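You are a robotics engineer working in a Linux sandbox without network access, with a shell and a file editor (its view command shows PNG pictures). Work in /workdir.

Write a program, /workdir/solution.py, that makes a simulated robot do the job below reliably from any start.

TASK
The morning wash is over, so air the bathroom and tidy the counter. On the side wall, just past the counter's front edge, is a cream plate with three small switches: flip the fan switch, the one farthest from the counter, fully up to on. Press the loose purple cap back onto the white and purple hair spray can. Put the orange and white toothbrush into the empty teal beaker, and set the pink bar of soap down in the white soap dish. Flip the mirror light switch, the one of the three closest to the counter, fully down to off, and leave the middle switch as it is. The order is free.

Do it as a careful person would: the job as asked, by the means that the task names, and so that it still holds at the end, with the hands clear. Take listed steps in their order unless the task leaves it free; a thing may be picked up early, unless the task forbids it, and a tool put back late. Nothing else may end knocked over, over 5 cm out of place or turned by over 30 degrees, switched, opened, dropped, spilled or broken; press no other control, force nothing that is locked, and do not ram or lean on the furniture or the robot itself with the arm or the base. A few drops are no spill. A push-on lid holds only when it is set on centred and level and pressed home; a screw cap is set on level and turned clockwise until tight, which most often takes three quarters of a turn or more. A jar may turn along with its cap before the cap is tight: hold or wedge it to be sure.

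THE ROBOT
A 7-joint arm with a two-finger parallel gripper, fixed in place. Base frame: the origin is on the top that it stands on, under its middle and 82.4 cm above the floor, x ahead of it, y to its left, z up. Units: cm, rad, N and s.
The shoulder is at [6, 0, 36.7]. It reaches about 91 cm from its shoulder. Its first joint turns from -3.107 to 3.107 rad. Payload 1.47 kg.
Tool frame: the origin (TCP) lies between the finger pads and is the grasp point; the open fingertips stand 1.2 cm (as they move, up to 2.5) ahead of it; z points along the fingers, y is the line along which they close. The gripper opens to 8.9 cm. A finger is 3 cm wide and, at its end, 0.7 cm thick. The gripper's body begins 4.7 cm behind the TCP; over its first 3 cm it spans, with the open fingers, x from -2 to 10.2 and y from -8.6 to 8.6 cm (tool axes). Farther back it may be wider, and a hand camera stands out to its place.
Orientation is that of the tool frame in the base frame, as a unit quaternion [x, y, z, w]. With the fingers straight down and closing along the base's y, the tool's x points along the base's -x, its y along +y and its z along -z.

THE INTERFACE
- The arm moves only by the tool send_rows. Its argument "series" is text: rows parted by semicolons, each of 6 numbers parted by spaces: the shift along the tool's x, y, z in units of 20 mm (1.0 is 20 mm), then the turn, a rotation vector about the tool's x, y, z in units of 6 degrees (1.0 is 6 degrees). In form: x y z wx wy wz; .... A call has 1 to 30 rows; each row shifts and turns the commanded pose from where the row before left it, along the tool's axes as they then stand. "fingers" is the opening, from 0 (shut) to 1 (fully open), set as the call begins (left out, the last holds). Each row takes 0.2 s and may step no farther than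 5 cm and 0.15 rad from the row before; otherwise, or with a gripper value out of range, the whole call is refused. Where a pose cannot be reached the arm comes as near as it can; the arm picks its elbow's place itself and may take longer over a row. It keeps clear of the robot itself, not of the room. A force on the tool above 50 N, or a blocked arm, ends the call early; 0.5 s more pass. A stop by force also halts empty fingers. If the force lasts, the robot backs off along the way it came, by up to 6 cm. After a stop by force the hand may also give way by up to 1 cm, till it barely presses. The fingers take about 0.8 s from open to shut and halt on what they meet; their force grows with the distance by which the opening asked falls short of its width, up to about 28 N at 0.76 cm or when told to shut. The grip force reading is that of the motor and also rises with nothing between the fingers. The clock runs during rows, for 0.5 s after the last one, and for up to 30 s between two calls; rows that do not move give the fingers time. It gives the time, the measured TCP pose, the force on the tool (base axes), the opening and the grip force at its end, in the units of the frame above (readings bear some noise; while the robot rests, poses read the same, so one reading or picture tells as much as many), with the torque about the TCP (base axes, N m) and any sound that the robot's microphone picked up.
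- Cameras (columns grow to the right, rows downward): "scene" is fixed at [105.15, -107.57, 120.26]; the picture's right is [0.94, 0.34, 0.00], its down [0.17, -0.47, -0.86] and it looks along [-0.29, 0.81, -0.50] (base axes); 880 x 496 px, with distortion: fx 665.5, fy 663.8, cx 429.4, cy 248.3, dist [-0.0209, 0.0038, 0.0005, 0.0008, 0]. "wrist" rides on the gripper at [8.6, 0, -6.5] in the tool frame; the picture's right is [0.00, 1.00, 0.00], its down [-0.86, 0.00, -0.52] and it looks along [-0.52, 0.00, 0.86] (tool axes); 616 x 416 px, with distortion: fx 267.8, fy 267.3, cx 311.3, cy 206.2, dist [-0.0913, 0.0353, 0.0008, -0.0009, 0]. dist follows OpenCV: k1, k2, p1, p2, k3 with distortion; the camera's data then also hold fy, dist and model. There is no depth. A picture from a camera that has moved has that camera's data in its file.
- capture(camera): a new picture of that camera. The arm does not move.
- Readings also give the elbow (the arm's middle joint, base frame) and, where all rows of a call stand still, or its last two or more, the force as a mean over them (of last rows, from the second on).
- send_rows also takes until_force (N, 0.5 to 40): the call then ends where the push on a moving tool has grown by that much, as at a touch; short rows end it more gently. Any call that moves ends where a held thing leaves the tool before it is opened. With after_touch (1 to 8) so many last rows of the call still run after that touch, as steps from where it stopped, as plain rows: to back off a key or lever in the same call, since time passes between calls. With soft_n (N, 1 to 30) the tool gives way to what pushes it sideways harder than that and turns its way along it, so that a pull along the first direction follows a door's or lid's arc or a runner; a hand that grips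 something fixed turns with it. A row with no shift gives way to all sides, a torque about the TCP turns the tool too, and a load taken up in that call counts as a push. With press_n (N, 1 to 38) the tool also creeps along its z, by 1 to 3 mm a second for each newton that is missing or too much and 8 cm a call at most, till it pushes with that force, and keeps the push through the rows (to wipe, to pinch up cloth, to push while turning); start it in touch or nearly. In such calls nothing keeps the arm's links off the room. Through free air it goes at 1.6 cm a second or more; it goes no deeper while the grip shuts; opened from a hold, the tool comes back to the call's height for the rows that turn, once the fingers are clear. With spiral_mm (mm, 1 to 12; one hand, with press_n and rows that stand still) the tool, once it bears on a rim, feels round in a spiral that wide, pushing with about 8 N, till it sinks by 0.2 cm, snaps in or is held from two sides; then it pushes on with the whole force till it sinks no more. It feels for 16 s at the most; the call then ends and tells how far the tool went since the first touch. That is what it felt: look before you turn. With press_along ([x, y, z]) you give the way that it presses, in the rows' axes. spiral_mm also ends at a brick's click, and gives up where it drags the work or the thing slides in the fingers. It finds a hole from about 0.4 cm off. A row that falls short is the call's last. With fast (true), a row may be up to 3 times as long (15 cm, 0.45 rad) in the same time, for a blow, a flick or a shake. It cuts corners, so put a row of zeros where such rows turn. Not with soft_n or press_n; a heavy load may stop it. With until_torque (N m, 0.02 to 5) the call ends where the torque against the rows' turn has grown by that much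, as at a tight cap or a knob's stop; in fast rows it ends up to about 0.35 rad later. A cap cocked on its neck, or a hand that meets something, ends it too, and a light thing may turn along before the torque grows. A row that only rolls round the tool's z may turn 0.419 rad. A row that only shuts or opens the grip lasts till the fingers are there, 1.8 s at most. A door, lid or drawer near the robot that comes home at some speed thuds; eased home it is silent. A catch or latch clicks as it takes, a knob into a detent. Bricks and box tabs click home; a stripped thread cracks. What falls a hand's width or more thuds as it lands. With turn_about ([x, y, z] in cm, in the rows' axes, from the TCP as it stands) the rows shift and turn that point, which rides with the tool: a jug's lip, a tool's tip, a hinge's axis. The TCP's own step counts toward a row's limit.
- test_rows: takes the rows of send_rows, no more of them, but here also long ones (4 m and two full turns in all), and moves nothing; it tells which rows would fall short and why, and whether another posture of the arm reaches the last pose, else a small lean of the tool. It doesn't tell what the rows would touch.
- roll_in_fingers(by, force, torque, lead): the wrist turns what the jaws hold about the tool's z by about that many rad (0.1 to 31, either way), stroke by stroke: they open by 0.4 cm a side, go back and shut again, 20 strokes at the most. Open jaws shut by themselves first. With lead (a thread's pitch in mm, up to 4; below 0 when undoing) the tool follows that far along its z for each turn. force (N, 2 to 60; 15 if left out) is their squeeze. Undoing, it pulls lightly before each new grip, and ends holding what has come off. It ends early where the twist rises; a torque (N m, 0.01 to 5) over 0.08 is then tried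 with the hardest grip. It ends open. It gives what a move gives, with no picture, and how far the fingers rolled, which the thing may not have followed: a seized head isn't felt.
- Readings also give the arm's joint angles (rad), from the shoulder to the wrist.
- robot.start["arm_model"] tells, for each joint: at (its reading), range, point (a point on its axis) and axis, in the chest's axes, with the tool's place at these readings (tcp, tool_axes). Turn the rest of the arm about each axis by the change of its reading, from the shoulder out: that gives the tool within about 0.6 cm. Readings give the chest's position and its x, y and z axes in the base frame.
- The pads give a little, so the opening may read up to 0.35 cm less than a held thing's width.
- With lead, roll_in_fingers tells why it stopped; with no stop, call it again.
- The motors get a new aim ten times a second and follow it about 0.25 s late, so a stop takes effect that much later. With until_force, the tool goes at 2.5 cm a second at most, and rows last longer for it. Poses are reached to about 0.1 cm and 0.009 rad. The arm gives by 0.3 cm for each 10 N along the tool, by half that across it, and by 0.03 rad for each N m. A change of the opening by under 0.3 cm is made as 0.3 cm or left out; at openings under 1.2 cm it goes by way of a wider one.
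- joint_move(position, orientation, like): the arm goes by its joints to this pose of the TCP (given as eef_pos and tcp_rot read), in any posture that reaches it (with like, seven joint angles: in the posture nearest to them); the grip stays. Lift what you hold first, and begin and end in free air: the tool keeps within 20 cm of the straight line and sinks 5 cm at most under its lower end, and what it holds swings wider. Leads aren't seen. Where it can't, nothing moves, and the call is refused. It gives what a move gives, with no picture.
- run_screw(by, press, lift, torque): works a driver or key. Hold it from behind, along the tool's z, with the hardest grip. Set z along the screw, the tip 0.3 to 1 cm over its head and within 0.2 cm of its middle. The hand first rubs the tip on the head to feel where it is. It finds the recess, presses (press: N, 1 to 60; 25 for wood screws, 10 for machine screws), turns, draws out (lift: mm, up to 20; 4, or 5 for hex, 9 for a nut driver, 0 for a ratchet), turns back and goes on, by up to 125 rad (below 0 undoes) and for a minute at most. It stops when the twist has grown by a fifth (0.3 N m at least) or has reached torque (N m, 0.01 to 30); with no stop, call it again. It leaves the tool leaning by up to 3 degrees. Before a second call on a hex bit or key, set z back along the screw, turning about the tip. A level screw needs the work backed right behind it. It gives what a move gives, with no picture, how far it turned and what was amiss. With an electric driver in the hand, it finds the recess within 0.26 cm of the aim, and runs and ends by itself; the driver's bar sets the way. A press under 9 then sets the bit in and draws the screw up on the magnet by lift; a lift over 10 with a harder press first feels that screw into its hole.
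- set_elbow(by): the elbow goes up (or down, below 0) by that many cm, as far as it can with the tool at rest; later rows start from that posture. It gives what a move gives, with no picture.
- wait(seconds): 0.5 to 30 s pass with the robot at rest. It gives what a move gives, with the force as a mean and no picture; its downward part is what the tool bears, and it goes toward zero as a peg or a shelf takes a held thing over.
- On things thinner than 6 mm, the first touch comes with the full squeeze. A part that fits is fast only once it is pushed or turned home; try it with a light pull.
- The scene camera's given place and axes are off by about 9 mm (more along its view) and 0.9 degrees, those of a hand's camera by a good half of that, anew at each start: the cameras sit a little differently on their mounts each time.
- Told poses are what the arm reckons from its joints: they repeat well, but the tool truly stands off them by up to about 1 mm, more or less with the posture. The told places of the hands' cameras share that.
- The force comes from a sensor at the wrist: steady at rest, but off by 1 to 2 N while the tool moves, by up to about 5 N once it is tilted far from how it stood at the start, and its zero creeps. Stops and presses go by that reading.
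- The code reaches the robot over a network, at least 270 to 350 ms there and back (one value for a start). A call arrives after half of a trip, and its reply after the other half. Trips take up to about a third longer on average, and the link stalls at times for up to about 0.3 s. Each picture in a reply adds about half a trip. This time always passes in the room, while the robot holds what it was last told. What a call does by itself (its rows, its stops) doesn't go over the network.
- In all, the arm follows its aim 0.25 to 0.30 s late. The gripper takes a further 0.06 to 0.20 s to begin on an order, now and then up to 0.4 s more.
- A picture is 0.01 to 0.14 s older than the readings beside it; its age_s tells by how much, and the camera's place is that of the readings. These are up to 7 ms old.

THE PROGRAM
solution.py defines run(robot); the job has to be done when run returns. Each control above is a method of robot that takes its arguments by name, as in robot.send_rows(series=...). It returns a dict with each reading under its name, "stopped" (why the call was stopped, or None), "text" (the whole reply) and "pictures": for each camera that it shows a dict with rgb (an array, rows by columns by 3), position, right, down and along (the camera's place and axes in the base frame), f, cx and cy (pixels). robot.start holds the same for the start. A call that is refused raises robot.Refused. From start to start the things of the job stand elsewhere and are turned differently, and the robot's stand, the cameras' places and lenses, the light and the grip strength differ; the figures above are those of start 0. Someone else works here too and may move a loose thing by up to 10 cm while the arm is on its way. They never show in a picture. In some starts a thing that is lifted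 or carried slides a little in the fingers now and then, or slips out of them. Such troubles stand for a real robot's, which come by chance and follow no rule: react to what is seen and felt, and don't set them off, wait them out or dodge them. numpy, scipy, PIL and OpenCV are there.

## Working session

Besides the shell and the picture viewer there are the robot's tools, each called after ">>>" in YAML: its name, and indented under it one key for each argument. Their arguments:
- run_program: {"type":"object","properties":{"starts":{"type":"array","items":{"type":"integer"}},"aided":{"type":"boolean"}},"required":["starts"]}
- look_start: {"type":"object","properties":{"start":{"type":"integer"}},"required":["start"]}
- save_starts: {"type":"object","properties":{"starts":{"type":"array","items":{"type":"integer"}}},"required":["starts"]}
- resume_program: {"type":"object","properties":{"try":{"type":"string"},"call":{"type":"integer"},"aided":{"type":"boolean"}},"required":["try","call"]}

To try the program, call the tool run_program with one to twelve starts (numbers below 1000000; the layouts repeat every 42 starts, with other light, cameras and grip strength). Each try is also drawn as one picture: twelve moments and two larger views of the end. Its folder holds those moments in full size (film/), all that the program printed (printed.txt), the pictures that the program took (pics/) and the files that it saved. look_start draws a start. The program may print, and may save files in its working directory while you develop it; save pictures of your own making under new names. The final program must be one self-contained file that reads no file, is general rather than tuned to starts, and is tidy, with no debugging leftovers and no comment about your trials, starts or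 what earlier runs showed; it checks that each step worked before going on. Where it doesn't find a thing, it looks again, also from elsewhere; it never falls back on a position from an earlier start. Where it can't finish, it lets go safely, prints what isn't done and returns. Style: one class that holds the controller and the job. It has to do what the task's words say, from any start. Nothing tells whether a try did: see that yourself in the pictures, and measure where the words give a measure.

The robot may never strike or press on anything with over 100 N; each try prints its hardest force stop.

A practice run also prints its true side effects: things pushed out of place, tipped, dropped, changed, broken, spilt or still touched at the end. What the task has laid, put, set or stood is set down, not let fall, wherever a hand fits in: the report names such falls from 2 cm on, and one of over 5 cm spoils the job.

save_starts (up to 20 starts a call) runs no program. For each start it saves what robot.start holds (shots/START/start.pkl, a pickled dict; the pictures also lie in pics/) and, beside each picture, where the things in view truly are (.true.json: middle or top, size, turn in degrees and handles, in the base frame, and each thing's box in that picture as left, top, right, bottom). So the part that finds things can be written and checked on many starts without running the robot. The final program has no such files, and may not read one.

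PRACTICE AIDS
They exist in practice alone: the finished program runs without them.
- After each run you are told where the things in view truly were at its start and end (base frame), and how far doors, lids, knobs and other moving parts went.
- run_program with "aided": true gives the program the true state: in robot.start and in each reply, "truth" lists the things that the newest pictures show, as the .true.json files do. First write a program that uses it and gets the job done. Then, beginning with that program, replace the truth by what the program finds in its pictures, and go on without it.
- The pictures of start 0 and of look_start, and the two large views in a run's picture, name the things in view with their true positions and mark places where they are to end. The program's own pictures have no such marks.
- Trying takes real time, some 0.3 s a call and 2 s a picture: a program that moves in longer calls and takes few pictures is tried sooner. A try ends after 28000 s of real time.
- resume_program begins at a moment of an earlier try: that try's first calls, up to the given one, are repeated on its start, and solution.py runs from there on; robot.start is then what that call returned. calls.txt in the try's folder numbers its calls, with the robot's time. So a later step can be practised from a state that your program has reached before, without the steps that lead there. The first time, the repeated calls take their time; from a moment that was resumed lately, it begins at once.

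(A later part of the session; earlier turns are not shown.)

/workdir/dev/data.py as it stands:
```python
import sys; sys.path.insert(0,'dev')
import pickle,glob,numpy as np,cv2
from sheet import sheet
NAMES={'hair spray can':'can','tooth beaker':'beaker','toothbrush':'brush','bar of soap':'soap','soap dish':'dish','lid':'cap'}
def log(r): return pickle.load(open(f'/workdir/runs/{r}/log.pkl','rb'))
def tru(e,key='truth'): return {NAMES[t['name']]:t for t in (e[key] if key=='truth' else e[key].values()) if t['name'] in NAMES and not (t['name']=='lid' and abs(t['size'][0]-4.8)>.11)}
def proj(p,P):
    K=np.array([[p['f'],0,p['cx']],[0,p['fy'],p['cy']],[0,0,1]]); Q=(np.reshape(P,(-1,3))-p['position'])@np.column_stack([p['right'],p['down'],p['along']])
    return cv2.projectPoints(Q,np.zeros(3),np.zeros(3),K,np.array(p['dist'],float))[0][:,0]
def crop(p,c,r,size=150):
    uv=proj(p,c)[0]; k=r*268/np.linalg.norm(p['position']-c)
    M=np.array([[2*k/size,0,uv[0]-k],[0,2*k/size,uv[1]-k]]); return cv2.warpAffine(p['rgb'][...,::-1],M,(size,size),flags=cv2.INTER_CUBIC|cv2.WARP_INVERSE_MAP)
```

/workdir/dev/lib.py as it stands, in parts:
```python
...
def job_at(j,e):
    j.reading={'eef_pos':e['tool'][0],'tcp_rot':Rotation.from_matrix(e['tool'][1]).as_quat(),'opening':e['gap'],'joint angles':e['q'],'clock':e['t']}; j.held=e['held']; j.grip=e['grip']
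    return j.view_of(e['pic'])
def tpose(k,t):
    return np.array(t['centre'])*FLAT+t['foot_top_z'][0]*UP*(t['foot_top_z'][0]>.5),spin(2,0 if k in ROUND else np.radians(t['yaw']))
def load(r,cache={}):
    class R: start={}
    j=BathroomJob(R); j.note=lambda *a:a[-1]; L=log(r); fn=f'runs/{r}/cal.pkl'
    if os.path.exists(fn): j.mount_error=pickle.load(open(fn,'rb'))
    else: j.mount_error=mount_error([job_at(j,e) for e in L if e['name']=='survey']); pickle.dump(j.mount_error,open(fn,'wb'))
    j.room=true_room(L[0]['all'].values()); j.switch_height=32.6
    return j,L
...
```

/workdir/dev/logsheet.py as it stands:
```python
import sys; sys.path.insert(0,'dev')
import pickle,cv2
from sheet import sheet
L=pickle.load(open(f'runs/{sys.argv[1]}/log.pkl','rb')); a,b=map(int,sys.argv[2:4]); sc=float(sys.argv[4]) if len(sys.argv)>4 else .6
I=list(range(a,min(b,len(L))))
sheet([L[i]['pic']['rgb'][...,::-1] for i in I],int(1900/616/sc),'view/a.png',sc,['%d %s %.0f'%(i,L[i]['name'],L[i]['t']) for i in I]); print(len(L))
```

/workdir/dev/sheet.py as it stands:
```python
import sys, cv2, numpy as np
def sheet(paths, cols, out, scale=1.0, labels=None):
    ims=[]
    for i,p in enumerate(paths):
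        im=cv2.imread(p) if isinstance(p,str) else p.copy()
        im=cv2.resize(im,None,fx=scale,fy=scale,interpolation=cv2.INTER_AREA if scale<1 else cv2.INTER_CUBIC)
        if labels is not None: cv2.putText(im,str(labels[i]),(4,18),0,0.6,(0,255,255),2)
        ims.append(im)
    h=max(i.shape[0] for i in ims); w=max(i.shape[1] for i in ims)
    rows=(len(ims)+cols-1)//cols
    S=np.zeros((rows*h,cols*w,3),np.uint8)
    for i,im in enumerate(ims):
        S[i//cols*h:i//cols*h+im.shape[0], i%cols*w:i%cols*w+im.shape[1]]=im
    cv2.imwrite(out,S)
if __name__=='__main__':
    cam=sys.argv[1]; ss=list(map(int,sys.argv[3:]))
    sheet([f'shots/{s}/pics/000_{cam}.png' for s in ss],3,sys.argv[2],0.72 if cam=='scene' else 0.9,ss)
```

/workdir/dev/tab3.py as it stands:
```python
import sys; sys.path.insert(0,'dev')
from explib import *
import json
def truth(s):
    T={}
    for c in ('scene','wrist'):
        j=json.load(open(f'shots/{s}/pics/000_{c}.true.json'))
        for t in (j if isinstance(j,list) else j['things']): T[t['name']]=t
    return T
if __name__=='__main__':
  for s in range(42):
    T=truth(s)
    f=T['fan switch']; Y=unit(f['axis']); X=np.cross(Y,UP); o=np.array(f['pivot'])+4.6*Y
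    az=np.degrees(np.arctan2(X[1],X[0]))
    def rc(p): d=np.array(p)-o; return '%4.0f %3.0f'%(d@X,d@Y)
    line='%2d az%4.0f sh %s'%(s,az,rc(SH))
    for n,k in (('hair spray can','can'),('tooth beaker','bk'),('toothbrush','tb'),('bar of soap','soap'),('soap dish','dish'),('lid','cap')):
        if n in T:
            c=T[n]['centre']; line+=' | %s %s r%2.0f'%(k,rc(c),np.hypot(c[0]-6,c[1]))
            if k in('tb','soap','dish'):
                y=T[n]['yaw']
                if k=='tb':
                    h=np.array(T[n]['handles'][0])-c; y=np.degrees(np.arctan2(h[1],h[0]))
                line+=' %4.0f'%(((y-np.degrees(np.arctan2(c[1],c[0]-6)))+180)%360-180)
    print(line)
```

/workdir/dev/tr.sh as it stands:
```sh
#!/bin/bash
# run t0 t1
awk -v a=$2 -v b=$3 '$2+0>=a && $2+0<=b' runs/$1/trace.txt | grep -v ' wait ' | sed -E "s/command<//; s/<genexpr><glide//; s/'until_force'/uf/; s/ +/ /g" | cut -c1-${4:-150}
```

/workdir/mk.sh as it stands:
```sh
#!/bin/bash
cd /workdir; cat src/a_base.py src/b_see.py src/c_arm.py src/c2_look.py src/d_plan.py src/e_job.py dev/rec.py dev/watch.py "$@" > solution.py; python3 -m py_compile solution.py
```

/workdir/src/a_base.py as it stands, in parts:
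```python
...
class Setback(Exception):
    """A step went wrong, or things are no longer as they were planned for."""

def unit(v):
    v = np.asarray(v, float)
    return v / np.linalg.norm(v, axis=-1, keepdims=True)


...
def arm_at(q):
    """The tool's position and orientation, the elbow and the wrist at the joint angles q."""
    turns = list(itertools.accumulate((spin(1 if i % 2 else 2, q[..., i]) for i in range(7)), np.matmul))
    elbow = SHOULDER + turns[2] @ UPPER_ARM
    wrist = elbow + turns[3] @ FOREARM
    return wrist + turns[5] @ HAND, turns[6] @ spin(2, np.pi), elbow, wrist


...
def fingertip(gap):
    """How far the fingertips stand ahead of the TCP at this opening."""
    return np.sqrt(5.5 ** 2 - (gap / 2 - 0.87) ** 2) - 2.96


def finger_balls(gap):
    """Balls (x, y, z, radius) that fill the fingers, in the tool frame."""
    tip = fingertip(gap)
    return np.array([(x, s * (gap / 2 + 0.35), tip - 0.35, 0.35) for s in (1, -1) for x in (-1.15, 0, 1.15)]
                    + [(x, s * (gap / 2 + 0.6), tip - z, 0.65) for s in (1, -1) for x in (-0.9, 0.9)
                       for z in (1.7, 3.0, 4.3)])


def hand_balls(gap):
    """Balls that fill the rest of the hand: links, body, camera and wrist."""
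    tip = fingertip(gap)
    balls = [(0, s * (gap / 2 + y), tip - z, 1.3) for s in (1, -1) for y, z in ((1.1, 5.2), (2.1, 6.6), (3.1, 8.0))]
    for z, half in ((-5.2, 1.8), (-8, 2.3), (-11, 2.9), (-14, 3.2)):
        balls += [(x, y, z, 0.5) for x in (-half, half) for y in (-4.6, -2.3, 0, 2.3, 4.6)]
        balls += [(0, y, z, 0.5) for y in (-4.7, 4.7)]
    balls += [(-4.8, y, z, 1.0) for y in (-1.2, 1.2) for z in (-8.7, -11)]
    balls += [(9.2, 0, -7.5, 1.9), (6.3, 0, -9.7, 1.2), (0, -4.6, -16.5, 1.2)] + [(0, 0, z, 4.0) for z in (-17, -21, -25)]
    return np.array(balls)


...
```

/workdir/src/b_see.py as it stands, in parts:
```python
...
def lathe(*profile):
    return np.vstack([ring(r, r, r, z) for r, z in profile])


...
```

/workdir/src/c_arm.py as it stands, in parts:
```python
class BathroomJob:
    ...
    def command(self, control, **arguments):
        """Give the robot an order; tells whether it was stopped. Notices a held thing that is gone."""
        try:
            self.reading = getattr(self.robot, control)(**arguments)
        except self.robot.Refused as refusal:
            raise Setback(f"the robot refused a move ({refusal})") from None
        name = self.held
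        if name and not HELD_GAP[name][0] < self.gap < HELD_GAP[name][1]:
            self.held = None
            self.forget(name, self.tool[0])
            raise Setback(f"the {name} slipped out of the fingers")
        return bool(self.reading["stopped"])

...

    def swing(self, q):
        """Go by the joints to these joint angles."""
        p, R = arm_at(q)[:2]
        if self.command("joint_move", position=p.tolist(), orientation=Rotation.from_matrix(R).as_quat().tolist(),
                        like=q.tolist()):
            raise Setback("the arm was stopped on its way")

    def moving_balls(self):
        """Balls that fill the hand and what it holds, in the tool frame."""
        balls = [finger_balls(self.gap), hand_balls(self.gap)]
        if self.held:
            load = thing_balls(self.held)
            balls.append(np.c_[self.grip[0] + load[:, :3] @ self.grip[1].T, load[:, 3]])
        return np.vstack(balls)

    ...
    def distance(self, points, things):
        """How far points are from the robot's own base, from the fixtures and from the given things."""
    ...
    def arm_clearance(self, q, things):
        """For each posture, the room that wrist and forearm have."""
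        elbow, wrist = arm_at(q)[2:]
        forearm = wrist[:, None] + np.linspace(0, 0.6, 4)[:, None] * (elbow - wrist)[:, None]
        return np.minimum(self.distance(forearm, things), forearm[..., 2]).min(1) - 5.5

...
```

>>> resume_program:
  try: "029_start32"
  call: 101
  aided: true

```text
start 32: the program ran to its end; ended at 229 s after 19 calls; force stops 0; side effects: soap bar tipped; soap bar is still touched; picture: runs/032_start32/film.png
truly, at the start (base frame, cm): fan switch middle [84.9, 33.1, 32.0], turned to -26.0 degrees (shut -26.0, open 26.0); hair spray can middle [59.2, 52.2, 7.7], turned -145.0 degrees; toothbrush middle [50.0, 33.9, 0.8], turned -145.0 degrees; tooth beaker middle [39.5, 48.6, 5.0], turned -141.0 degrees; bar of soap middle [20.4, 7.1, 1.5], turned 120.0 degrees; soap dish middle [27.2, 23.0, 1.2], turned -53.0 degrees; mirror light switch middle [78.4, 39.6, 33.2], turned to 26.0 degrees (shut -26.0, open 26.0)
truly, at the end (base frame, cm): fan switch middle [84.9, 33.1, 33.2], turned to 26.0 degrees (shut -26.0, open 26.0); hair spray can middle [59.2, 52.2, 7.7], turned -145.0 degrees; toothbrush middle [50.0, 33.9, 0.8], turned -145.0 degrees; tooth beaker middle [39.5, 48.6, 5.0], turned -141.0 degrees; bar of soap middle [55.9, 23.3, 47.6], turned -15.0 degrees; soap dish middle [27.2, 23.0, 1.2], turned -53.0 degrees; mirror light switch middle [78.4, 39.6, 32.0], turned to -26.0 degrees (shut -26.0, open 26.0); ceiling light switch middle [81.6, 36.4, 33.2], turned to 26.0 degrees (shut -26.0, open 26.0)
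truly, parts that move: fan switch turns from -26 (shut) to 26 (open) degrees: -26 at the start, -26 to 26 on the way, 26 at the end; mirror light switch turns from -26 (shut) to 26 (open) degrees: 26 at the start, -26 to 26 on the way, -26 at the end; ceiling light switch turns from -26 (shut) to 26 (open) degrees: 26 at the start, 26 to 26 on the way, 26 at the end
step [ 0.43 -0.24  0.    2.59 -2.1  -0.3   1.35] -> [ 0.32 -0.25  0.1   2.6  -2.03 -0.32  1.29]
step [ 0.43 -0.24  0.    2.59 -2.1  -0.1   1.35] -> [ 0.51 -0.25 -0.09  2.61 -2.01 -0.08  1.24]
step [ 0.43 -0.24  0.    2.59 -2.1   0.1   1.35] -> [ 0.45 -0.24 -0.02  2.59 -2.1   0.1   1.34]
step [ 0.43 -0.24  0.    2.59 -2.1   0.3   1.35] -> [ 0.43 -0.24 -0.    2.59 -2.09  0.3   1.35]
step [ 0.43 -0.24  0.    2.59 -2.1   0.5   1.35] -> [ 0.41 -0.24  0.01  2.59 -2.09  0.5   1.34]
step [ 0.43 -0.24  0.    2.59 -2.1   0.7   1.35] -> [ 0.39 -0.24  0.03  2.59 -2.1   0.69  1.36]
back [ 0.26 -0.12 -0.22  2.62 -2.12 -0.47  0.82] X
nolike [ 0.49 -0.24 -0.06  2.59 -1.6   0.71  1.35]
back [ 0.26 -0.12 -0.22  2.62 -2.12 -0.47  0.82] X
rows [ 0.49 -0.24 -0.05  2.59 -1.6   0.72  1.35] [ 0.04  0.07 -0.02]
again [ 0.43 -0.24  0.    2.59 -1.6   0.7   1.35] -> [ 0.43 -0.24  0.    2.59 -1.6   0.7   1.35]
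back [ 0.26 -0.12 -0.22  2.62 -2.12 -0.47  0.82] X
q5=0 [ 0.43 -0.24  0.    2.59  0.   -0.5   0.8 ] X
cross [ 0.43 -0.24  0.    2.59  0.    0.7   0.8 ] -> [ 0.41 -0.24  0.02  2.59  0.01  0.69  0.8 ]
to [ 0.43 -0.24  0.    2.59 -1.6   0.7   1.35] -> [ 0.4  -0.24  0.02  2.59 -1.6   0.69  1.35]
q5=0 [ 0.43 -0.24  0.    2.59  0.    0.7   0.8 ] -> [ 0.43 -0.24 -0.    2.59  0.    0.7   0.8 ]
cross [ 0.43 -0.24  0.    2.59  0.   -0.5   0.8 ] -> [ 0.43 -0.24  0.    2.59  0.   -0.49  0.8 ]
```

```bash
cd /workdir; python3 - <<'E'
p='src/a_base.py'; s=open(p).read()
s=s.replace('''def unit(v):''','''class Refusal(Setback):
    """The robot declined a move, and nothing has moved."""


def unit(v):''',1); open(p,'w').write(s)
p='src/c_arm.py'; s=open(p).read()
s=s.replace('raise Setback(f"the robot refused a move ({refusal})") from None','raise Refusal(f"the robot refused a move ({refusal})") from None')
old=s[s.index('    def swing(self, q):'):s.index('    def moving_balls')]
new='''    def swing(self, q, halvings=4):
        """Go by the joints to these joint angles. A step that is refused is made in two halves."""
        p, R = arm_at(q)[:2]
        try:
            if self.command("joint_move", position=p.tolist(), orientation=Rotation.from_matrix(R).as_quat().tolist(),
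                            like=q.tolist()):
                raise Setback("the arm was stopped on its way")
        except Refusal:
            if not halvings:
                raise
            self.swing((self.joints + q) / 2, halvings - 1)
            self.swing(q, halvings - 1)

'''
open(p,'w').write(s.replace(old,new))
E
cat > dev/r3.py <<'E'
from lib import *
j,L=load('029_start21'); e=L[26]; job_at(j,e); j.room=e['room']; T=tru(e,'all'); things={k:tpose(k,t) for k,t in T.items()}
p,R=e['tool']; print(p,R,e['q']); p=np.array([65.96,-11.94,5.92])
print({k:(v[0]-j.room[0])@j.room[1] for k,v in things.items()}, (p-j.room[0])@j.room[1])
for nm,b in (('hand',hand_balls(2.77)),('fing',finger_balls(2.77))):
    pts=p+b[:,:3]@R.T
    for k in things:
        d=j.distance(pts,{k:things[k]})-b[:,3]; print(nm,k,d.min().round(2),b[d.argmin()],(pts[d.argmin()]-j.room[0])@j.room[1])
print(j.arm_clearance(np.array([[-0.16,1.18,-0.06,0.95,0.04,1.36,-0.06]]),things))
print([(t['name'],(np.array(t['centre'])-j.room[0])@j.room[1]) for t in e['all'].values()])
E
python3 dev/r3.py; python3 dev/logsheet.py 029_start21 23 29 1; grep -E "^19[3-7] " runs/029_start21/trace.txt | cut -c1-250; grep -n "force stop" runs/029_start21/printed.txt
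```

```text
[ 65.76 -11.97   6.83] [[ 0.93 -0.14 -0.34]
 [-0.13 -0.99  0.05]
 [-0.35 -0.01 -0.94]] [-0.164, 1.162, -0.058, 0.948, 0.04, 1.386, -0.072]
{'can': array([-13.33,  20.83,   0.  ]), 'brush': array([-33.73,  20.97,   0.  ]), 'beaker': array([-28.71,  29.46,   0.  ]), 'soap': array([-44.8 ,  36.19,   0.9 ]), 'dish': array([-44.7 ,  36.19,   0.  ]), 'cap': array([-13.33,  20.83,  12.3 ])} [-28.77  20.22   5.92]
hand can 0.56 [ 9.2  0.  -7.5  1.9] [-17.66  18.62   9.78]
hand brush 5.66 [ 0.   -2.49 -2.68  1.3 ] [-27.5   22.53   8.45]
hand beaker 0.98 [ 0.   -4.49 -5.48  1.3 ] [-26.27  24.36  11.09]
hand soap 14.46 [ 9.2  0.  -7.5  1.9] [-17.66  18.62   9.78]
hand dish 14.2 [ 0.   -2.49 -2.68  1.3 ] [-27.5   22.53   8.45]
hand cap 0.56 [ 9.2  0.  -7.5  1.9] [-17.66  18.62   9.78]
fing can 10.71 [ 0.9  -1.98 -1.78  0.65] [-27.05  21.97   7.29]
fing brush 1.69 [ 1.15 -1.73  2.17  0.35] [-28.2  21.9   3.5]
fing beaker 2.87 [-0.9  -1.98  0.82  0.65] [-29.61  22.34   5.48]
fing soap 14.68 [-1.15 -1.73  2.17  0.35] [-30.34  22.2    4.3 ]
fing dish 12.27 [-1.15 -1.73  2.17  0.35] [-30.34  22.2    4.3 ]
fing cap 10.71 [ 0.9  -1.98 -1.78  0.65] [-27.05  21.97   7.29]
[13.51]
[('fan switch', array([-1.37, -4.49, 33.2 ])), ('hair spray can', array([-13.33,  20.83,   7.7 ])), ('toothbrush', array([-33.73,  20.97,   0.8 ])), ('tooth beaker', array([-28.71,  29.46,   5.  ])), ('bar of soap', array([-44.8 ,  36.19,   2.4 ])), ('soap dish', array([-44.7 ,  36.19,   1.2 ])), ('mirror light switch', array([-1.36,  4.71, 32.  ])), ('hairbrush', array([-46.18,  46.79,   2.  ])), ('dryer nozzle', array([-56.17,  55.91,   2.8 ])), ('hair dryer', array([-47.05,  63.79,   2.6 ])), ('refill cap', array([-59.64,  70.71,  18.9 ])), ('hair dryer switch', array([-45.85,  66.79,   2.3 ])), ('soap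 refill bottle', array([-59.64,  70.71,   9.8 ])), ('comb', array([-72.67,  57.74,   0.2 ])), ('lid', array([-13.33,  20.83,  14.4 ])), ('ceiling light switch', array([-1.37,  0.11, 33.2 ])), ('hair dryer plug', array([-2.68, 52.11, 19.6 ])), ('hair dryer cord', array([-21.66,  60.65,   1.8 ])), ('multivitamin bottle', array([-72.64,  71.23,   4.8 ])), ('top right drawer', array([-23.8 ,  40.05, -15.2 ])), ('toothbrush charger plug', array([-2.64, 72.11, 19.6 ])), ('toothbrush charger cord', array([-9.44, 74.92,  7.4 ])), ('toothbrush head', array([-20.62,  80.84,  20.4 ])), ('electric toothbrush', array([-20.62,  81.14,   9.5 ]))]
40
193 373 command<rest<glide wait  p[ 65.76 -11.97   6.83] q[-0.16  1.16 -0.06  0.95  0.04  1.39 -0.07] F[-0.1 -0.1  0.1] g2.77 
194 capture<look<look capture 
195 375 command<<genexpr><glide send {'until_force': 6} p[ 65.96 -11.94   5.92] q[-0.16  1.18 -0.06  0.95  0.04  1.36 -0.06] F[-0.4 -0.2  0.2] g2.77 stopped in row 6: the force on the tool changed by as much as was aske
196 377 command<rest<glide wait  p[ 65.88 -11.86   5.94] q[-0.16  1.17 -0.06  0.96  0.04  1.36 -0.06] F[-0.1 -0.3  0.3] g2.77 
197 379 command<<genexpr><glide send {'until_force': 15} p[ 65.89 -11.86   8.9 ] q[-0.16  1.11 -0.06  0.98  0.04  1.4  -0.06] F[-0.2 -0.1  0.1] g2.77 
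```

View /workdir/view/a.png

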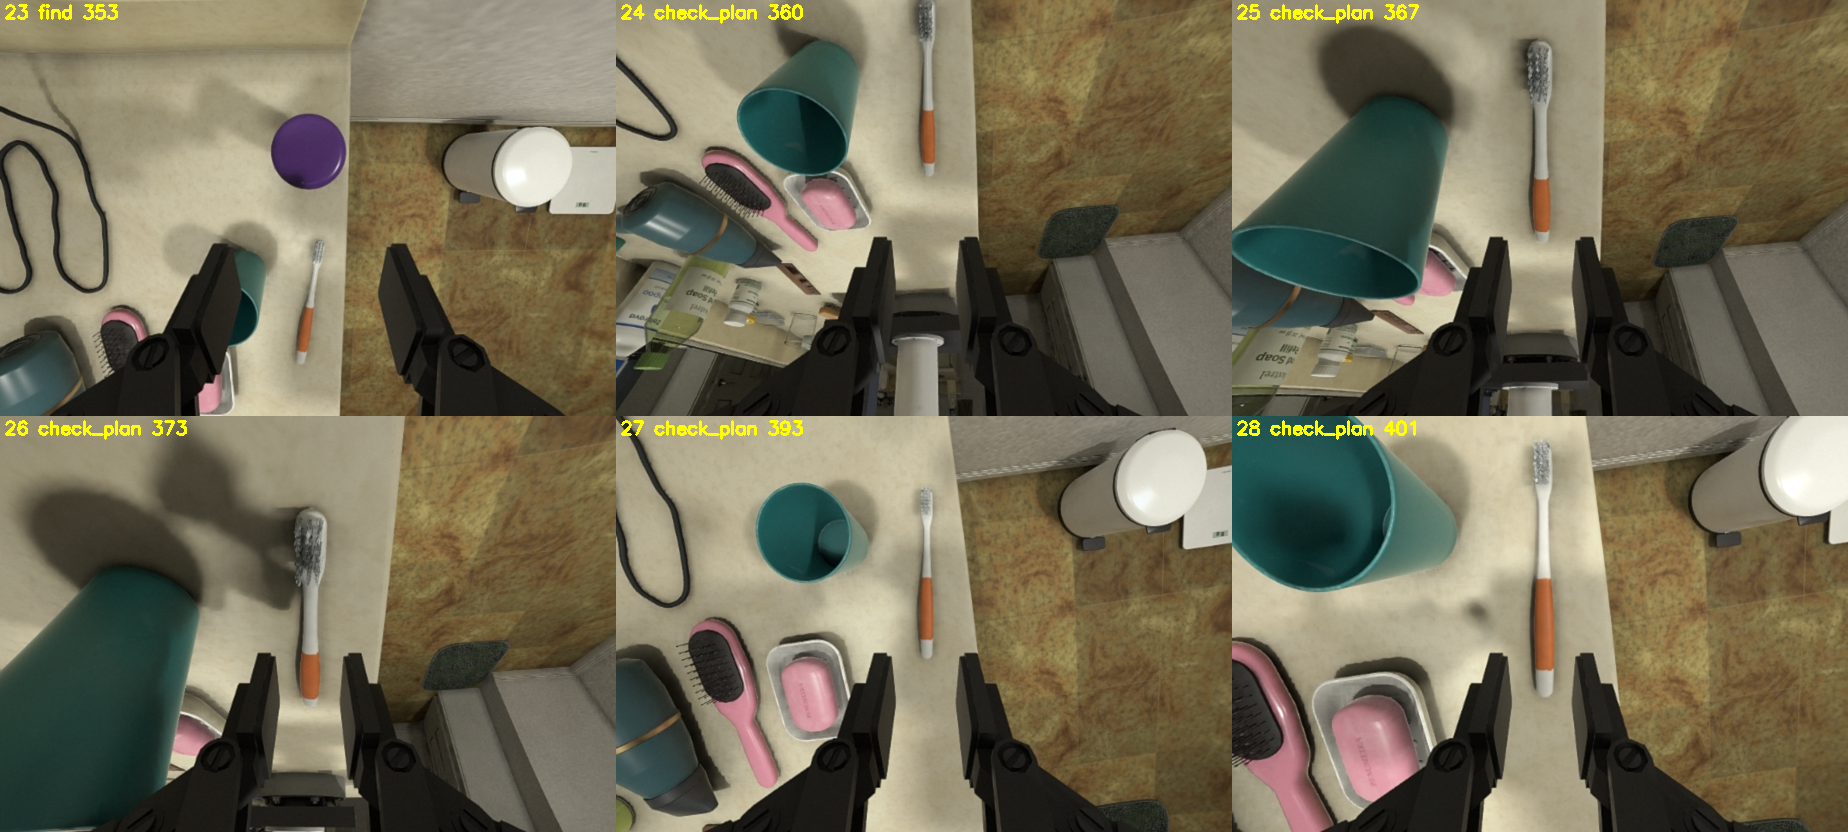

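```bash
cd /workdir; cat >> dev/r3.py <<'E'
p=np.array([65.88,-11.86,5.94]); print('tip',fingertip(2.77))
rim=(things['beaker'][0]+lathe((3.65,10))-p)@R; print(rim[np.argsort(-rim[:,1])[:7]])
rim=(things['can'][0]+lathe((2.4,16.6),(2.4,12),(2.4,9))-p)@R; print(rim[np.argsort(rim[:,0])[:4]]); print([ (r[np.argmin(r[:,0])]) for r in rim.reshape(3,32,3)])
E
python3 dev/r3.py | tail -13; python3 - <<'E'
import cv2,glob
f=sorted(glob.glob('/workdir/runs/029_start21/film/*')); print(f)
E
```

```text
tip 2.515835552680522
[[-2.33 -5.46 -3.43]
 [-3.   -5.5  -3.19]
 [-1.67 -5.56 -3.68]
 [-3.65 -5.68 -2.95]
 [-1.03 -5.8  -3.91]
 [-4.26 -6.   -2.72]
 [-0.46 -6.16 -4.12]]
[[  8.42  -2.67 -14.45]
 [  8.44  -3.14 -14.45]
 [  8.48  -2.21 -14.47]
 [  8.55  -3.6  -14.49]]
[array([  8.42,  -2.67, -14.45]), array([ 10.01,  -2.64, -10.13]), array([11.05, -2.63, -7.32])]
['/workdir/runs/029_start21/film/00_0s.png', '/workdir/runs/029_start21/film/01_25s.png', '/workdir/runs/029_start21/film/02_51s.png', '/workdir/runs/029_start21/film/03_84s.png', '/workdir/runs/029_start21/film/04_108s.png', '/workdir/runs/029_start21/film/05_135s.png', '/workdir/runs/029_start21/film/06_184s.png', '/workdir/runs/029_start21/film/07_232s.png', '/workdir/runs/029_start21/film/08_291s.png', '/workdir/runs/029_start21/film/09_360s.png', '/workdir/runs/029_start21/film/10_448s.png', '/workdir/runs/029_start21/film/11_554s.png']
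```

```bash
cd /workdir; ls runs/017_start0/pics | head -40; sed -n 1,40p runs/017_start0/solution.py | grep -n "def run" ; awk '/^def run/,0' runs/017_start0/solution.py; ls view dev
```

```text
000_scene.json
000_scene.png
000_wrist.json
000_wrist.png
005_scene.json
005_scene.png
010_scene.json
010_scene.png
013_scene.json
013_scene.png
016_scene.json
016_scene.png
021_scene.json
021_scene.png
def run(robot):
    global print
    print=lambda *a,**k:None
    a=Arm(robot)
    C=np.array(robot.start['pictures']['scene']['position'])
    p=np.array([48,-38,62.]); d=unit(C-p); dn=unit(-UP+d*(UP@d)); 
    for name,x in (('side',np.cross(d,dn)),('front',d),('side2',-np.cross(d,dn))):
        R=frame(dn,x); a.jm(p,R,natural(p,R))
        for g in (1,.6,.3):
            a.last=robot.send_rows(series='0 0 0 0 0 0',fingers=g); settle(a); a.snap(f'{name}{g}','scene'); a.log[-1]['q']=a.q
            if name!='front': break
    a.save()
dev:
c1.py
cal.pkl
cal.py
cal2.pkl
cal3.pkl
data.py
e1.py
e10.py
e11.py
e12.py
e2.py
e3.py
e4.py
e5.py
e6.py
e7.py
e8.py
e9.py
explib.py
f1.py
f2.py
lib.py
logsheet.py
m1.py
m2.py
m3.py
map.py
p1.py
p10.py
p11.py
p12.py
p13.py
p14.py
p14_0.pkl
p14_1.pkl
p15.py
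p2.py
p3.pkl
p3.py
p4.py
p5.py
p6.py
p7.py
p8.py
p9.py
pl.py
pl2.py
r1.py
r2.py
r3.py
rec.py
sheet.py
state.py
stub.py
t1.py
tab.py
tab2.py
tab3.py
tp.py
tr.sh
truecal.pkl
v1.py
v2.py
v3.py
v4.py
v5.py
watch.py
x1.py
x2.py
x3.py

view:
a.png
b.png
s1.png
w1.png
```

```bash
cd /workdir; cat > dev/r4.py <<'E'
from lib import *
from data import proj
L=pickle.load(open('runs/017_start0/log.pkl','rb')); ims=[]
for e in L[1:4]:
    p,R=e['p'],e['R']; pic=e['pic']; g={'front1':8.9,'front0.6':5.34,'front0.3':2.67}[e['name']]
    y,z=np.meshgrid(np.arange(-11,11,1/28),np.arange(-16,5,1/28))
    uv=proj(pic,(p+np.dstack([0*y,y,z])@R.T).reshape(-1,3)).reshape(*y.shape,2)
    im=cv2.remap(pic['rgb'][...,::-1].copy(),np.float32(uv),None,cv2.INTER_CUBIC); im=np.uint8(255*(im/255.)**.6)
    m=im.mean(2)<90; rows=m[int(28*14):int(28*16.5)]; cy=np.nonzero(rows)[1].mean()/28-11
    tipz=np.nonzero(m[:,int((cy+11-g/2-.9)*28):int((cy+11+g/2+.9)*28)].any(1))[0].max()/28-16; dz=tipz-fingertip(g); print(cy,dz)
    for b in np.vstack([hand_balls(g),finger_balls(g)]):
        if abs(b[0])<1: cv2.circle(im,(int((b[1]+cy+11)*28),int((b[2]+dz+16)*28)),int(b[3]*28),(0,0,255),1)
    ims.append(im)
cv2.imwrite('view/a.png',np.hstack(ims))
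E
python3 dev/r4.py
```

```text
0.36768841394825635 3.748929442061751
0.4347540121020774 2.727171130211202
0.3771818335875281 2.443977784981013
```

View /workdir/view/a.png

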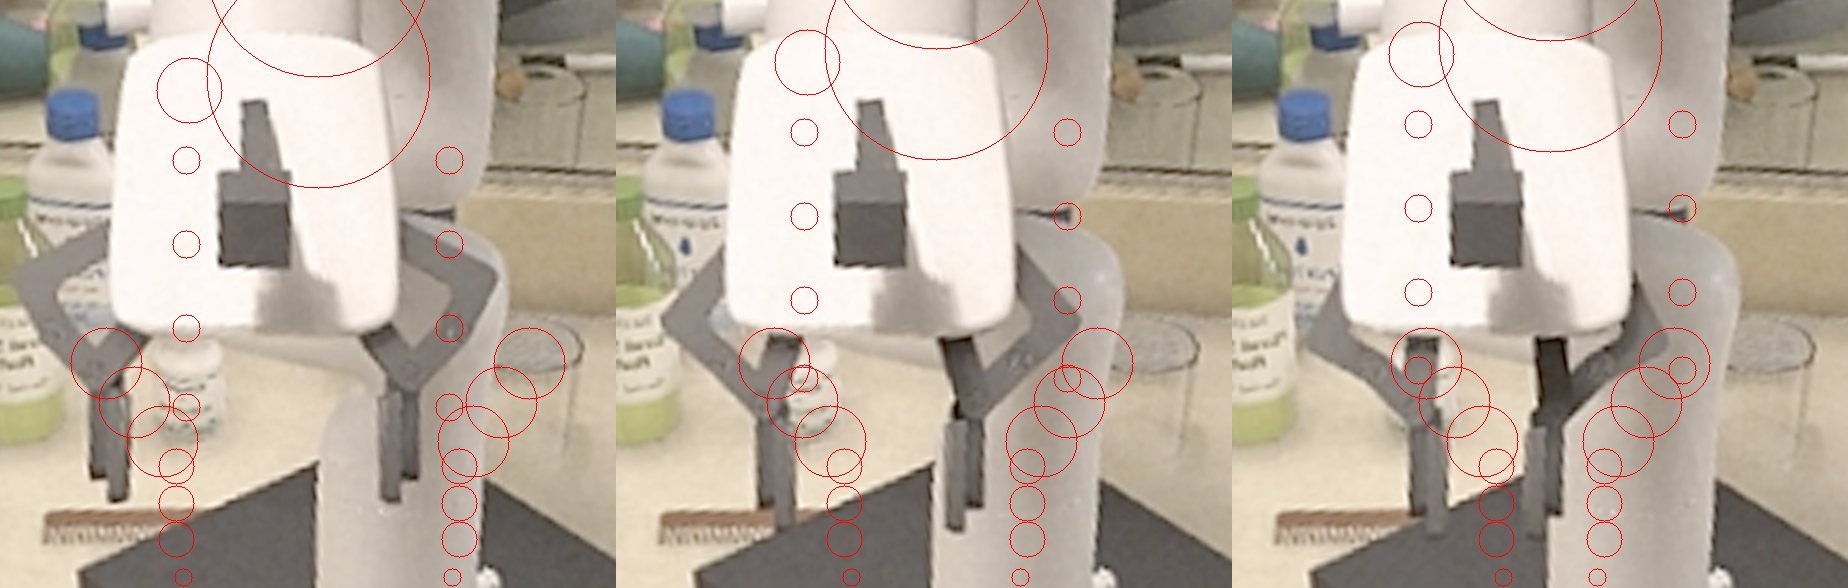

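```bash
cd /workdir; python3 - <<'E'
p='src/a_base.py'; s=open(p).read()
old=s[s.index('    tip = fingertip(gap)\n    balls = [(0, s * (gap / 2 + y)'):s.index('    for z, half in ((-5.2')]
new='''    links = np.linspace((gap / 2 + 0.8, fingertip(gap) - 4.9), (4.7 + 0.355 * gap, -3.7 - 0.38 * gap), 5)
    balls = [(x, s * y, z, 0.9) for s in (1, -1) for x in (-0.4, 0.4) for y, z in links]
'''
open(p,'w').write(s.replace(old,new))
E
sed -i 's/print(cy,dz)/cy=255\/28-11; dz={8.9:500,5.34:530,2.67:538}[g]\/28-16-fingertip(g)/' dev/r4.py; python3 dev/r4.py; python3 dev/r3.py | grep -E "^hand (beaker|can)"; cat dev/tp.py
```

```text
hand can 0.56 [ 9.2  0.  -7.5  1.9] [-17.66  18.62   9.78]
hand beaker -0.04 [-0.4  -5.68 -4.75  0.9 ] [-26.72  25.64  10.55]
import sys,time; sys.path.insert(0,'dev')
exec(''.join(open(f'/workdir/src/{f}.py').read() for f in ('a_base','c_arm','d_plan','e_job')))
from tab3 import truth
np.set_printoptions(precision=2,suppress=True,linewidth=170)
NAMES={'hair spray can':'can','tooth beaker':'beaker','toothbrush':'brush','bar of soap':'soap','soap dish':'dish'}
def job(st):
    class R: start={}
    j=BathroomJob(R); T=truth(st); f=T['fan switch']; Y=unit(f['axis']); X=np.cross(Y,UP); o=(np.array(f['pivot'])+4.6*Y)*FLAT
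    j.room=(o,np.column_stack([X,Y,UP])); j.switch_height=32.6
    for n,k in NAMES.items(): j.things[k]=(np.array(T[n]['centre'])*FLAT,spin(2,np.radians(T[n]['yaw'])))
    j.things['cap']=(o-14.6*X+40*Y,np.eye(3)); j.notes=[]; j.note=lambda *a:j.notes.append(a); return j
def sim(j):
    line=''
    for n in ('soap','cap','brush'):
        line+=' | '+n; t=time.time()
        for _ in range(4):
            try: do,m,s,h,g=j.plan(n)
            except Setback: line+=' NONE'; break
            line+=' %s%.1f'%('' if g is None else do.__name__+':'+m+':',j.notes[-1][-1])
            if g is None:
                j.things[n]=picked(j.homes(n,j.things),0); break
            if do.__name__=='push': line+=str(np.round((g[0]-s[0])@j.room[1][:,:2]))
            j.things[m]=g
            if m!=n: j.nudged.add(m)
        if time.time()-t>4: line+=' (%.0fs)'%(time.time()-t)
    return line
if __name__=='__main__':
  for st in map(int,sys.argv[1:]) if sys.argv[1:] else range(42): print('%2d'%st+sim(job(st)),flush=True)
```

View /workdir/view/a.png

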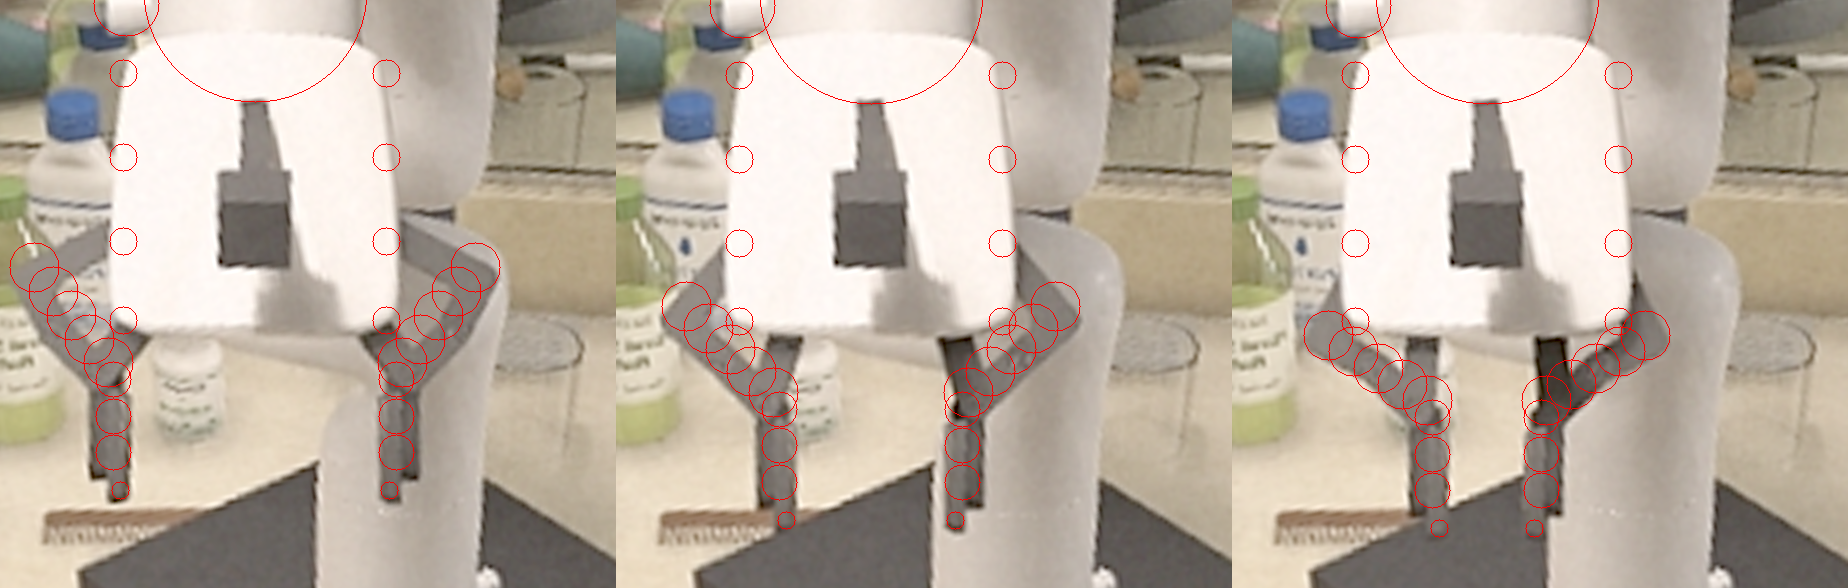

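```bash
cd /workdir; (python3 dev/tp.py $(seq 0 20) > /tmp/a.txt & python3 dev/tp.py $(seq 21 41) > /tmp/b.txt; wait); cat /tmp/a.txt /tmp/b.txt
```

```text
 0 | soap 1.5 | cap 0.1 | brush 0.3
 1 | soap 0.7 | cap lay_down:cap:3.2 0.2 | brush 0.3
 2 | soap 1.0 | cap 0.2 | brush 1.1
 3 | soap 5.8 | cap 0.9 | brush 1.2
 4 | soap 6.1 | cap 0.3 | brush 0.9
 5 | soap 1.2 | cap 0.0 | brush 0.8
 6 | soap 1.0 | cap 0.3 | brush lay_down:brush:4.3 0.7
 7 | soap 1.0 | cap 0.1 | brush lay_down:brush:1.4 0.4
 8 | soap 2.4 | cap 0.2 | brush 0.4
 9 | soap 3.3 | cap 0.2 | brush lay_down:brush:1.6 0.2
10 | soap push:soap:9.2[11.  5.] 2.8 | cap 0.9 | brush 0.3
11 | soap push:soap:7.4[ -5. -11.] 2.2 | cap 0.4 | brush 1.2
12 | soap 2.8 | cap 1.5 | brush lay_down:brush:2.0 0.7
13 | soap 0.3 | cap 1.3 | brush 0.2
14 | soap push:soap:6.8[  5. -11.] 0.3 | cap 2.0 | brush 1.4
15 | soap 0.6 | cap 0.1 | brush 0.2
16 | soap 0.8 | cap 0.0 | brush 0.3
17 | soap lay_down:soap:8.1 1.4 | cap 1.5 | brush 0.5
18 | soap 1.4 | cap 0.0 | brush lay_down:brush:3.2 0.8
19 | soap 0.7 | cap 1.6 | brush 0.5
20 | soap push:soap:5.2[-2. -5.] 1.2 | cap 0.0 | brush lay_down:brush:1.5 0.4
21 | soap 1.1 | cap 0.0 | brush lay_down:brush:1.4 0.3
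22 | soap push:dish:5.0[3. 3.] 2.0 | cap 0.1 | brush 0.6
23 | soap 0.2 | cap 0.0 | brush 3.8
24 | soap 0.2 | cap 0.0 | brush 3.6
25 | soap 0.5 | cap 0.0 | brush 1.6
26 | soap push:soap:8.4[ 8. -0.] 3.1 | cap 0.0 | brush 0.7
27 | soap 1.3 | cap 0.3 | brush 0.4
28 | soap 2.2 | cap 0.0 | brush 0.7
29 | soap 0.8 | cap 0.0 | brush 1.0
30 | soap 0.9 | cap 0.9 | brush 0.8
31 | soap 1.8 | cap 0.0 | brush 0.7
32 | soap lay_down:soap:5.5 0.4 | cap 2.3 | brush 0.4
33 | soap 1.2 | cap 0.2 | brush 0.3
34 | soap 0.9 | cap lay_down:cap:3.3 0.2 | brush 0.3
35 | soap 4.5 | cap 0.0 | brush 1.0
36 | soap 1.1 | cap lay_down:cap:2.0 0.2 | brush 0.4
37 | soap 0.4 | cap lay_down:cap:4.8 0.2 | brush 0.5
38 | soap 0.6 | cap 0.0 | brush 0.5
39 | soap push:soap:5.5[-2. -5.] 1.1 | cap 0.0 | brush 1.2
40 | soap push:soap:6.2[  5. -11.] 0.4 | cap lay_down:cap:4.9 0.2 | brush 0.5
41 | soap push:soap:4.9[6. 6.] 0.5 | cap 0.5 | brush 1.3
```

```bash
cd /workdir; python3 dev/logsheet.py 029_start14 27 47 0.6; sed -n '160,262p' runs/029_start14/notes.txt | grep -vE "T err|look (can|dish|cap|soap)" | cut -c1-110; dev/tr.sh 029_start14 432 450 200
```

```text
45
425 look beaker 0.75 0.69 [ 0.1  -0.05  0.  ]
425 look brush 1.26 0.85 [-0.1  -0.05  0.  ]
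430 pic 30 check_plan
430 look beaker 0.92 0.3 [ 0.15 -0.05  0.  ]
430 look brush 1.2 0.79 [-0.05 -0.05  0.  ]
439 touch 0.05
442 gap 1.25
448 again the brush slipped out of the fingers
448 SETBACK the brush slipped out of the fingers
457 pic 31 find
457 look beaker 0.99 1.0 [0.05 0.   0.  ]
457 orange 0.0
457 search brush 0.0 1.12 1.0
457 plan brush put_home brush 1.23
465 pic 32 check_plan
465 look beaker 0.95 0.95 [-0.05  0.    0.  ]
465 look brush 0.94 1.0 [0.   0.05 0.  ]
472 pic 33 check_plan
472 look beaker 0.74 0.69 [0.1 0.  0. ]
472 look brush 1.22 0.85 [-0.05 -0.05  0.  ]
477 pic 34 check_plan
477 look beaker 0.9 0.31 [ 0.15 -0.05  0.  ]
477 look brush 1.18 0.79 [-0.05 -0.05  0.  ]
486 touch 0.03
489 gap 1.25
504 T held brush [-0.02  0.08  0.13] 1.36
504 pic 35 check_plan
504 look beaker 0.0 0.0 [0. 0. 0.]
510 T held brush [-0.06 -0.01  0.07] 1.43
510 pic 36 check_plan
510 look beaker 0.0 0.0 [0. 0. 0.]
528 off 0.03
528 T held brush [-0.02 -0.    0.1 ] 1.92
528 pic 37 check_plan
528 look beaker 0.47 0.48 [ 0.25 -0.4   0.  ]
528 again the beaker is no longer where it was
543 T held brush [-0.12  0.01  0.23] -0.66
543 pic 38 find
543 search beaker 0.0 0.13 1.0
547 T held brush [-0.07 -0.09  0.27] 1.57
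547 pic 39 find
547 search beaker 0.0 0.21 1.0
551 T held brush [-0.33  0.05  0.36] -0.16
551 pic 40 find
551 search beaker 0.0 0.97 1.0
560 T held brush [-0.21 -0.    0.32] 3.55
560 pic 41 check_plan
560 look beaker 0.0 0.0 [0. 0. 0.]
566 T held brush [-0.47 -0.07  0.34] 3.55
566 pic 42 check_plan
566 look beaker 0.0 0.0 [0. 0. 0.]
584 off -0.37
584 T held brush [-0.56 -0.01  0.26] 3.53
584 pic 43 check_plan
584 look beaker 0.45 0.48 [-0.5  0.2  0. ]
607 T MOVED brush [ 0.8  0.  -0.9] tilt 61 tcp [-2.56 -5.31 14.11]
607 pic 44 find
607 look beaker 1.08 0.87 [-0.1   0.05  0.  ]
226 433 send {uf: 6} p[58.03 47.71 3.53] q[ 0.75 1.31 -0.02 0.81 0.02 1.03 0.12] F[-0.2 0.5 0. ] g2.75 
228 438 send {uf: 3.0} p[58.07 47.72 2.58] q[ 0.75 1.35 -0.02 0.75 0.02 1.05 0.12] F[-0.5 -0.1 0.8] g2.75 stopped in row 11: the force on the tool changed by as much as was ask
230 441 set_gap<take send {'fingers': 0.0} p[58.08 47.73 2.59] q[ 0.75 1.35 -0.02 0.74 0.02 1.05 0.12] F[-0.2 0.3 0.6] g1.25 
232 444 send {uf: 15} p[58.01 47.7 5.56] q[ 0.75 1.27 -0.02 0.82 0.02 1.06 0.12] F[-0.4 0.5 0.1] g1.25 
234 448 send p[58.11 47.65 16.14] q[ 0.75 1.08 -0.02 0.85 0.01 1.21 0.12] F[-0.2 0.1 0.7] g0.00 stopped in row 8: the held thing left the tool; the commanded pose is 
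235 450 send {uf: 15} p[58.11 47.64 19.16] q[ 0.75 1.06 -0.02 0.8 0.01 1.28 0.12] F[-0.4 0.2 0. ] g0.00 
```

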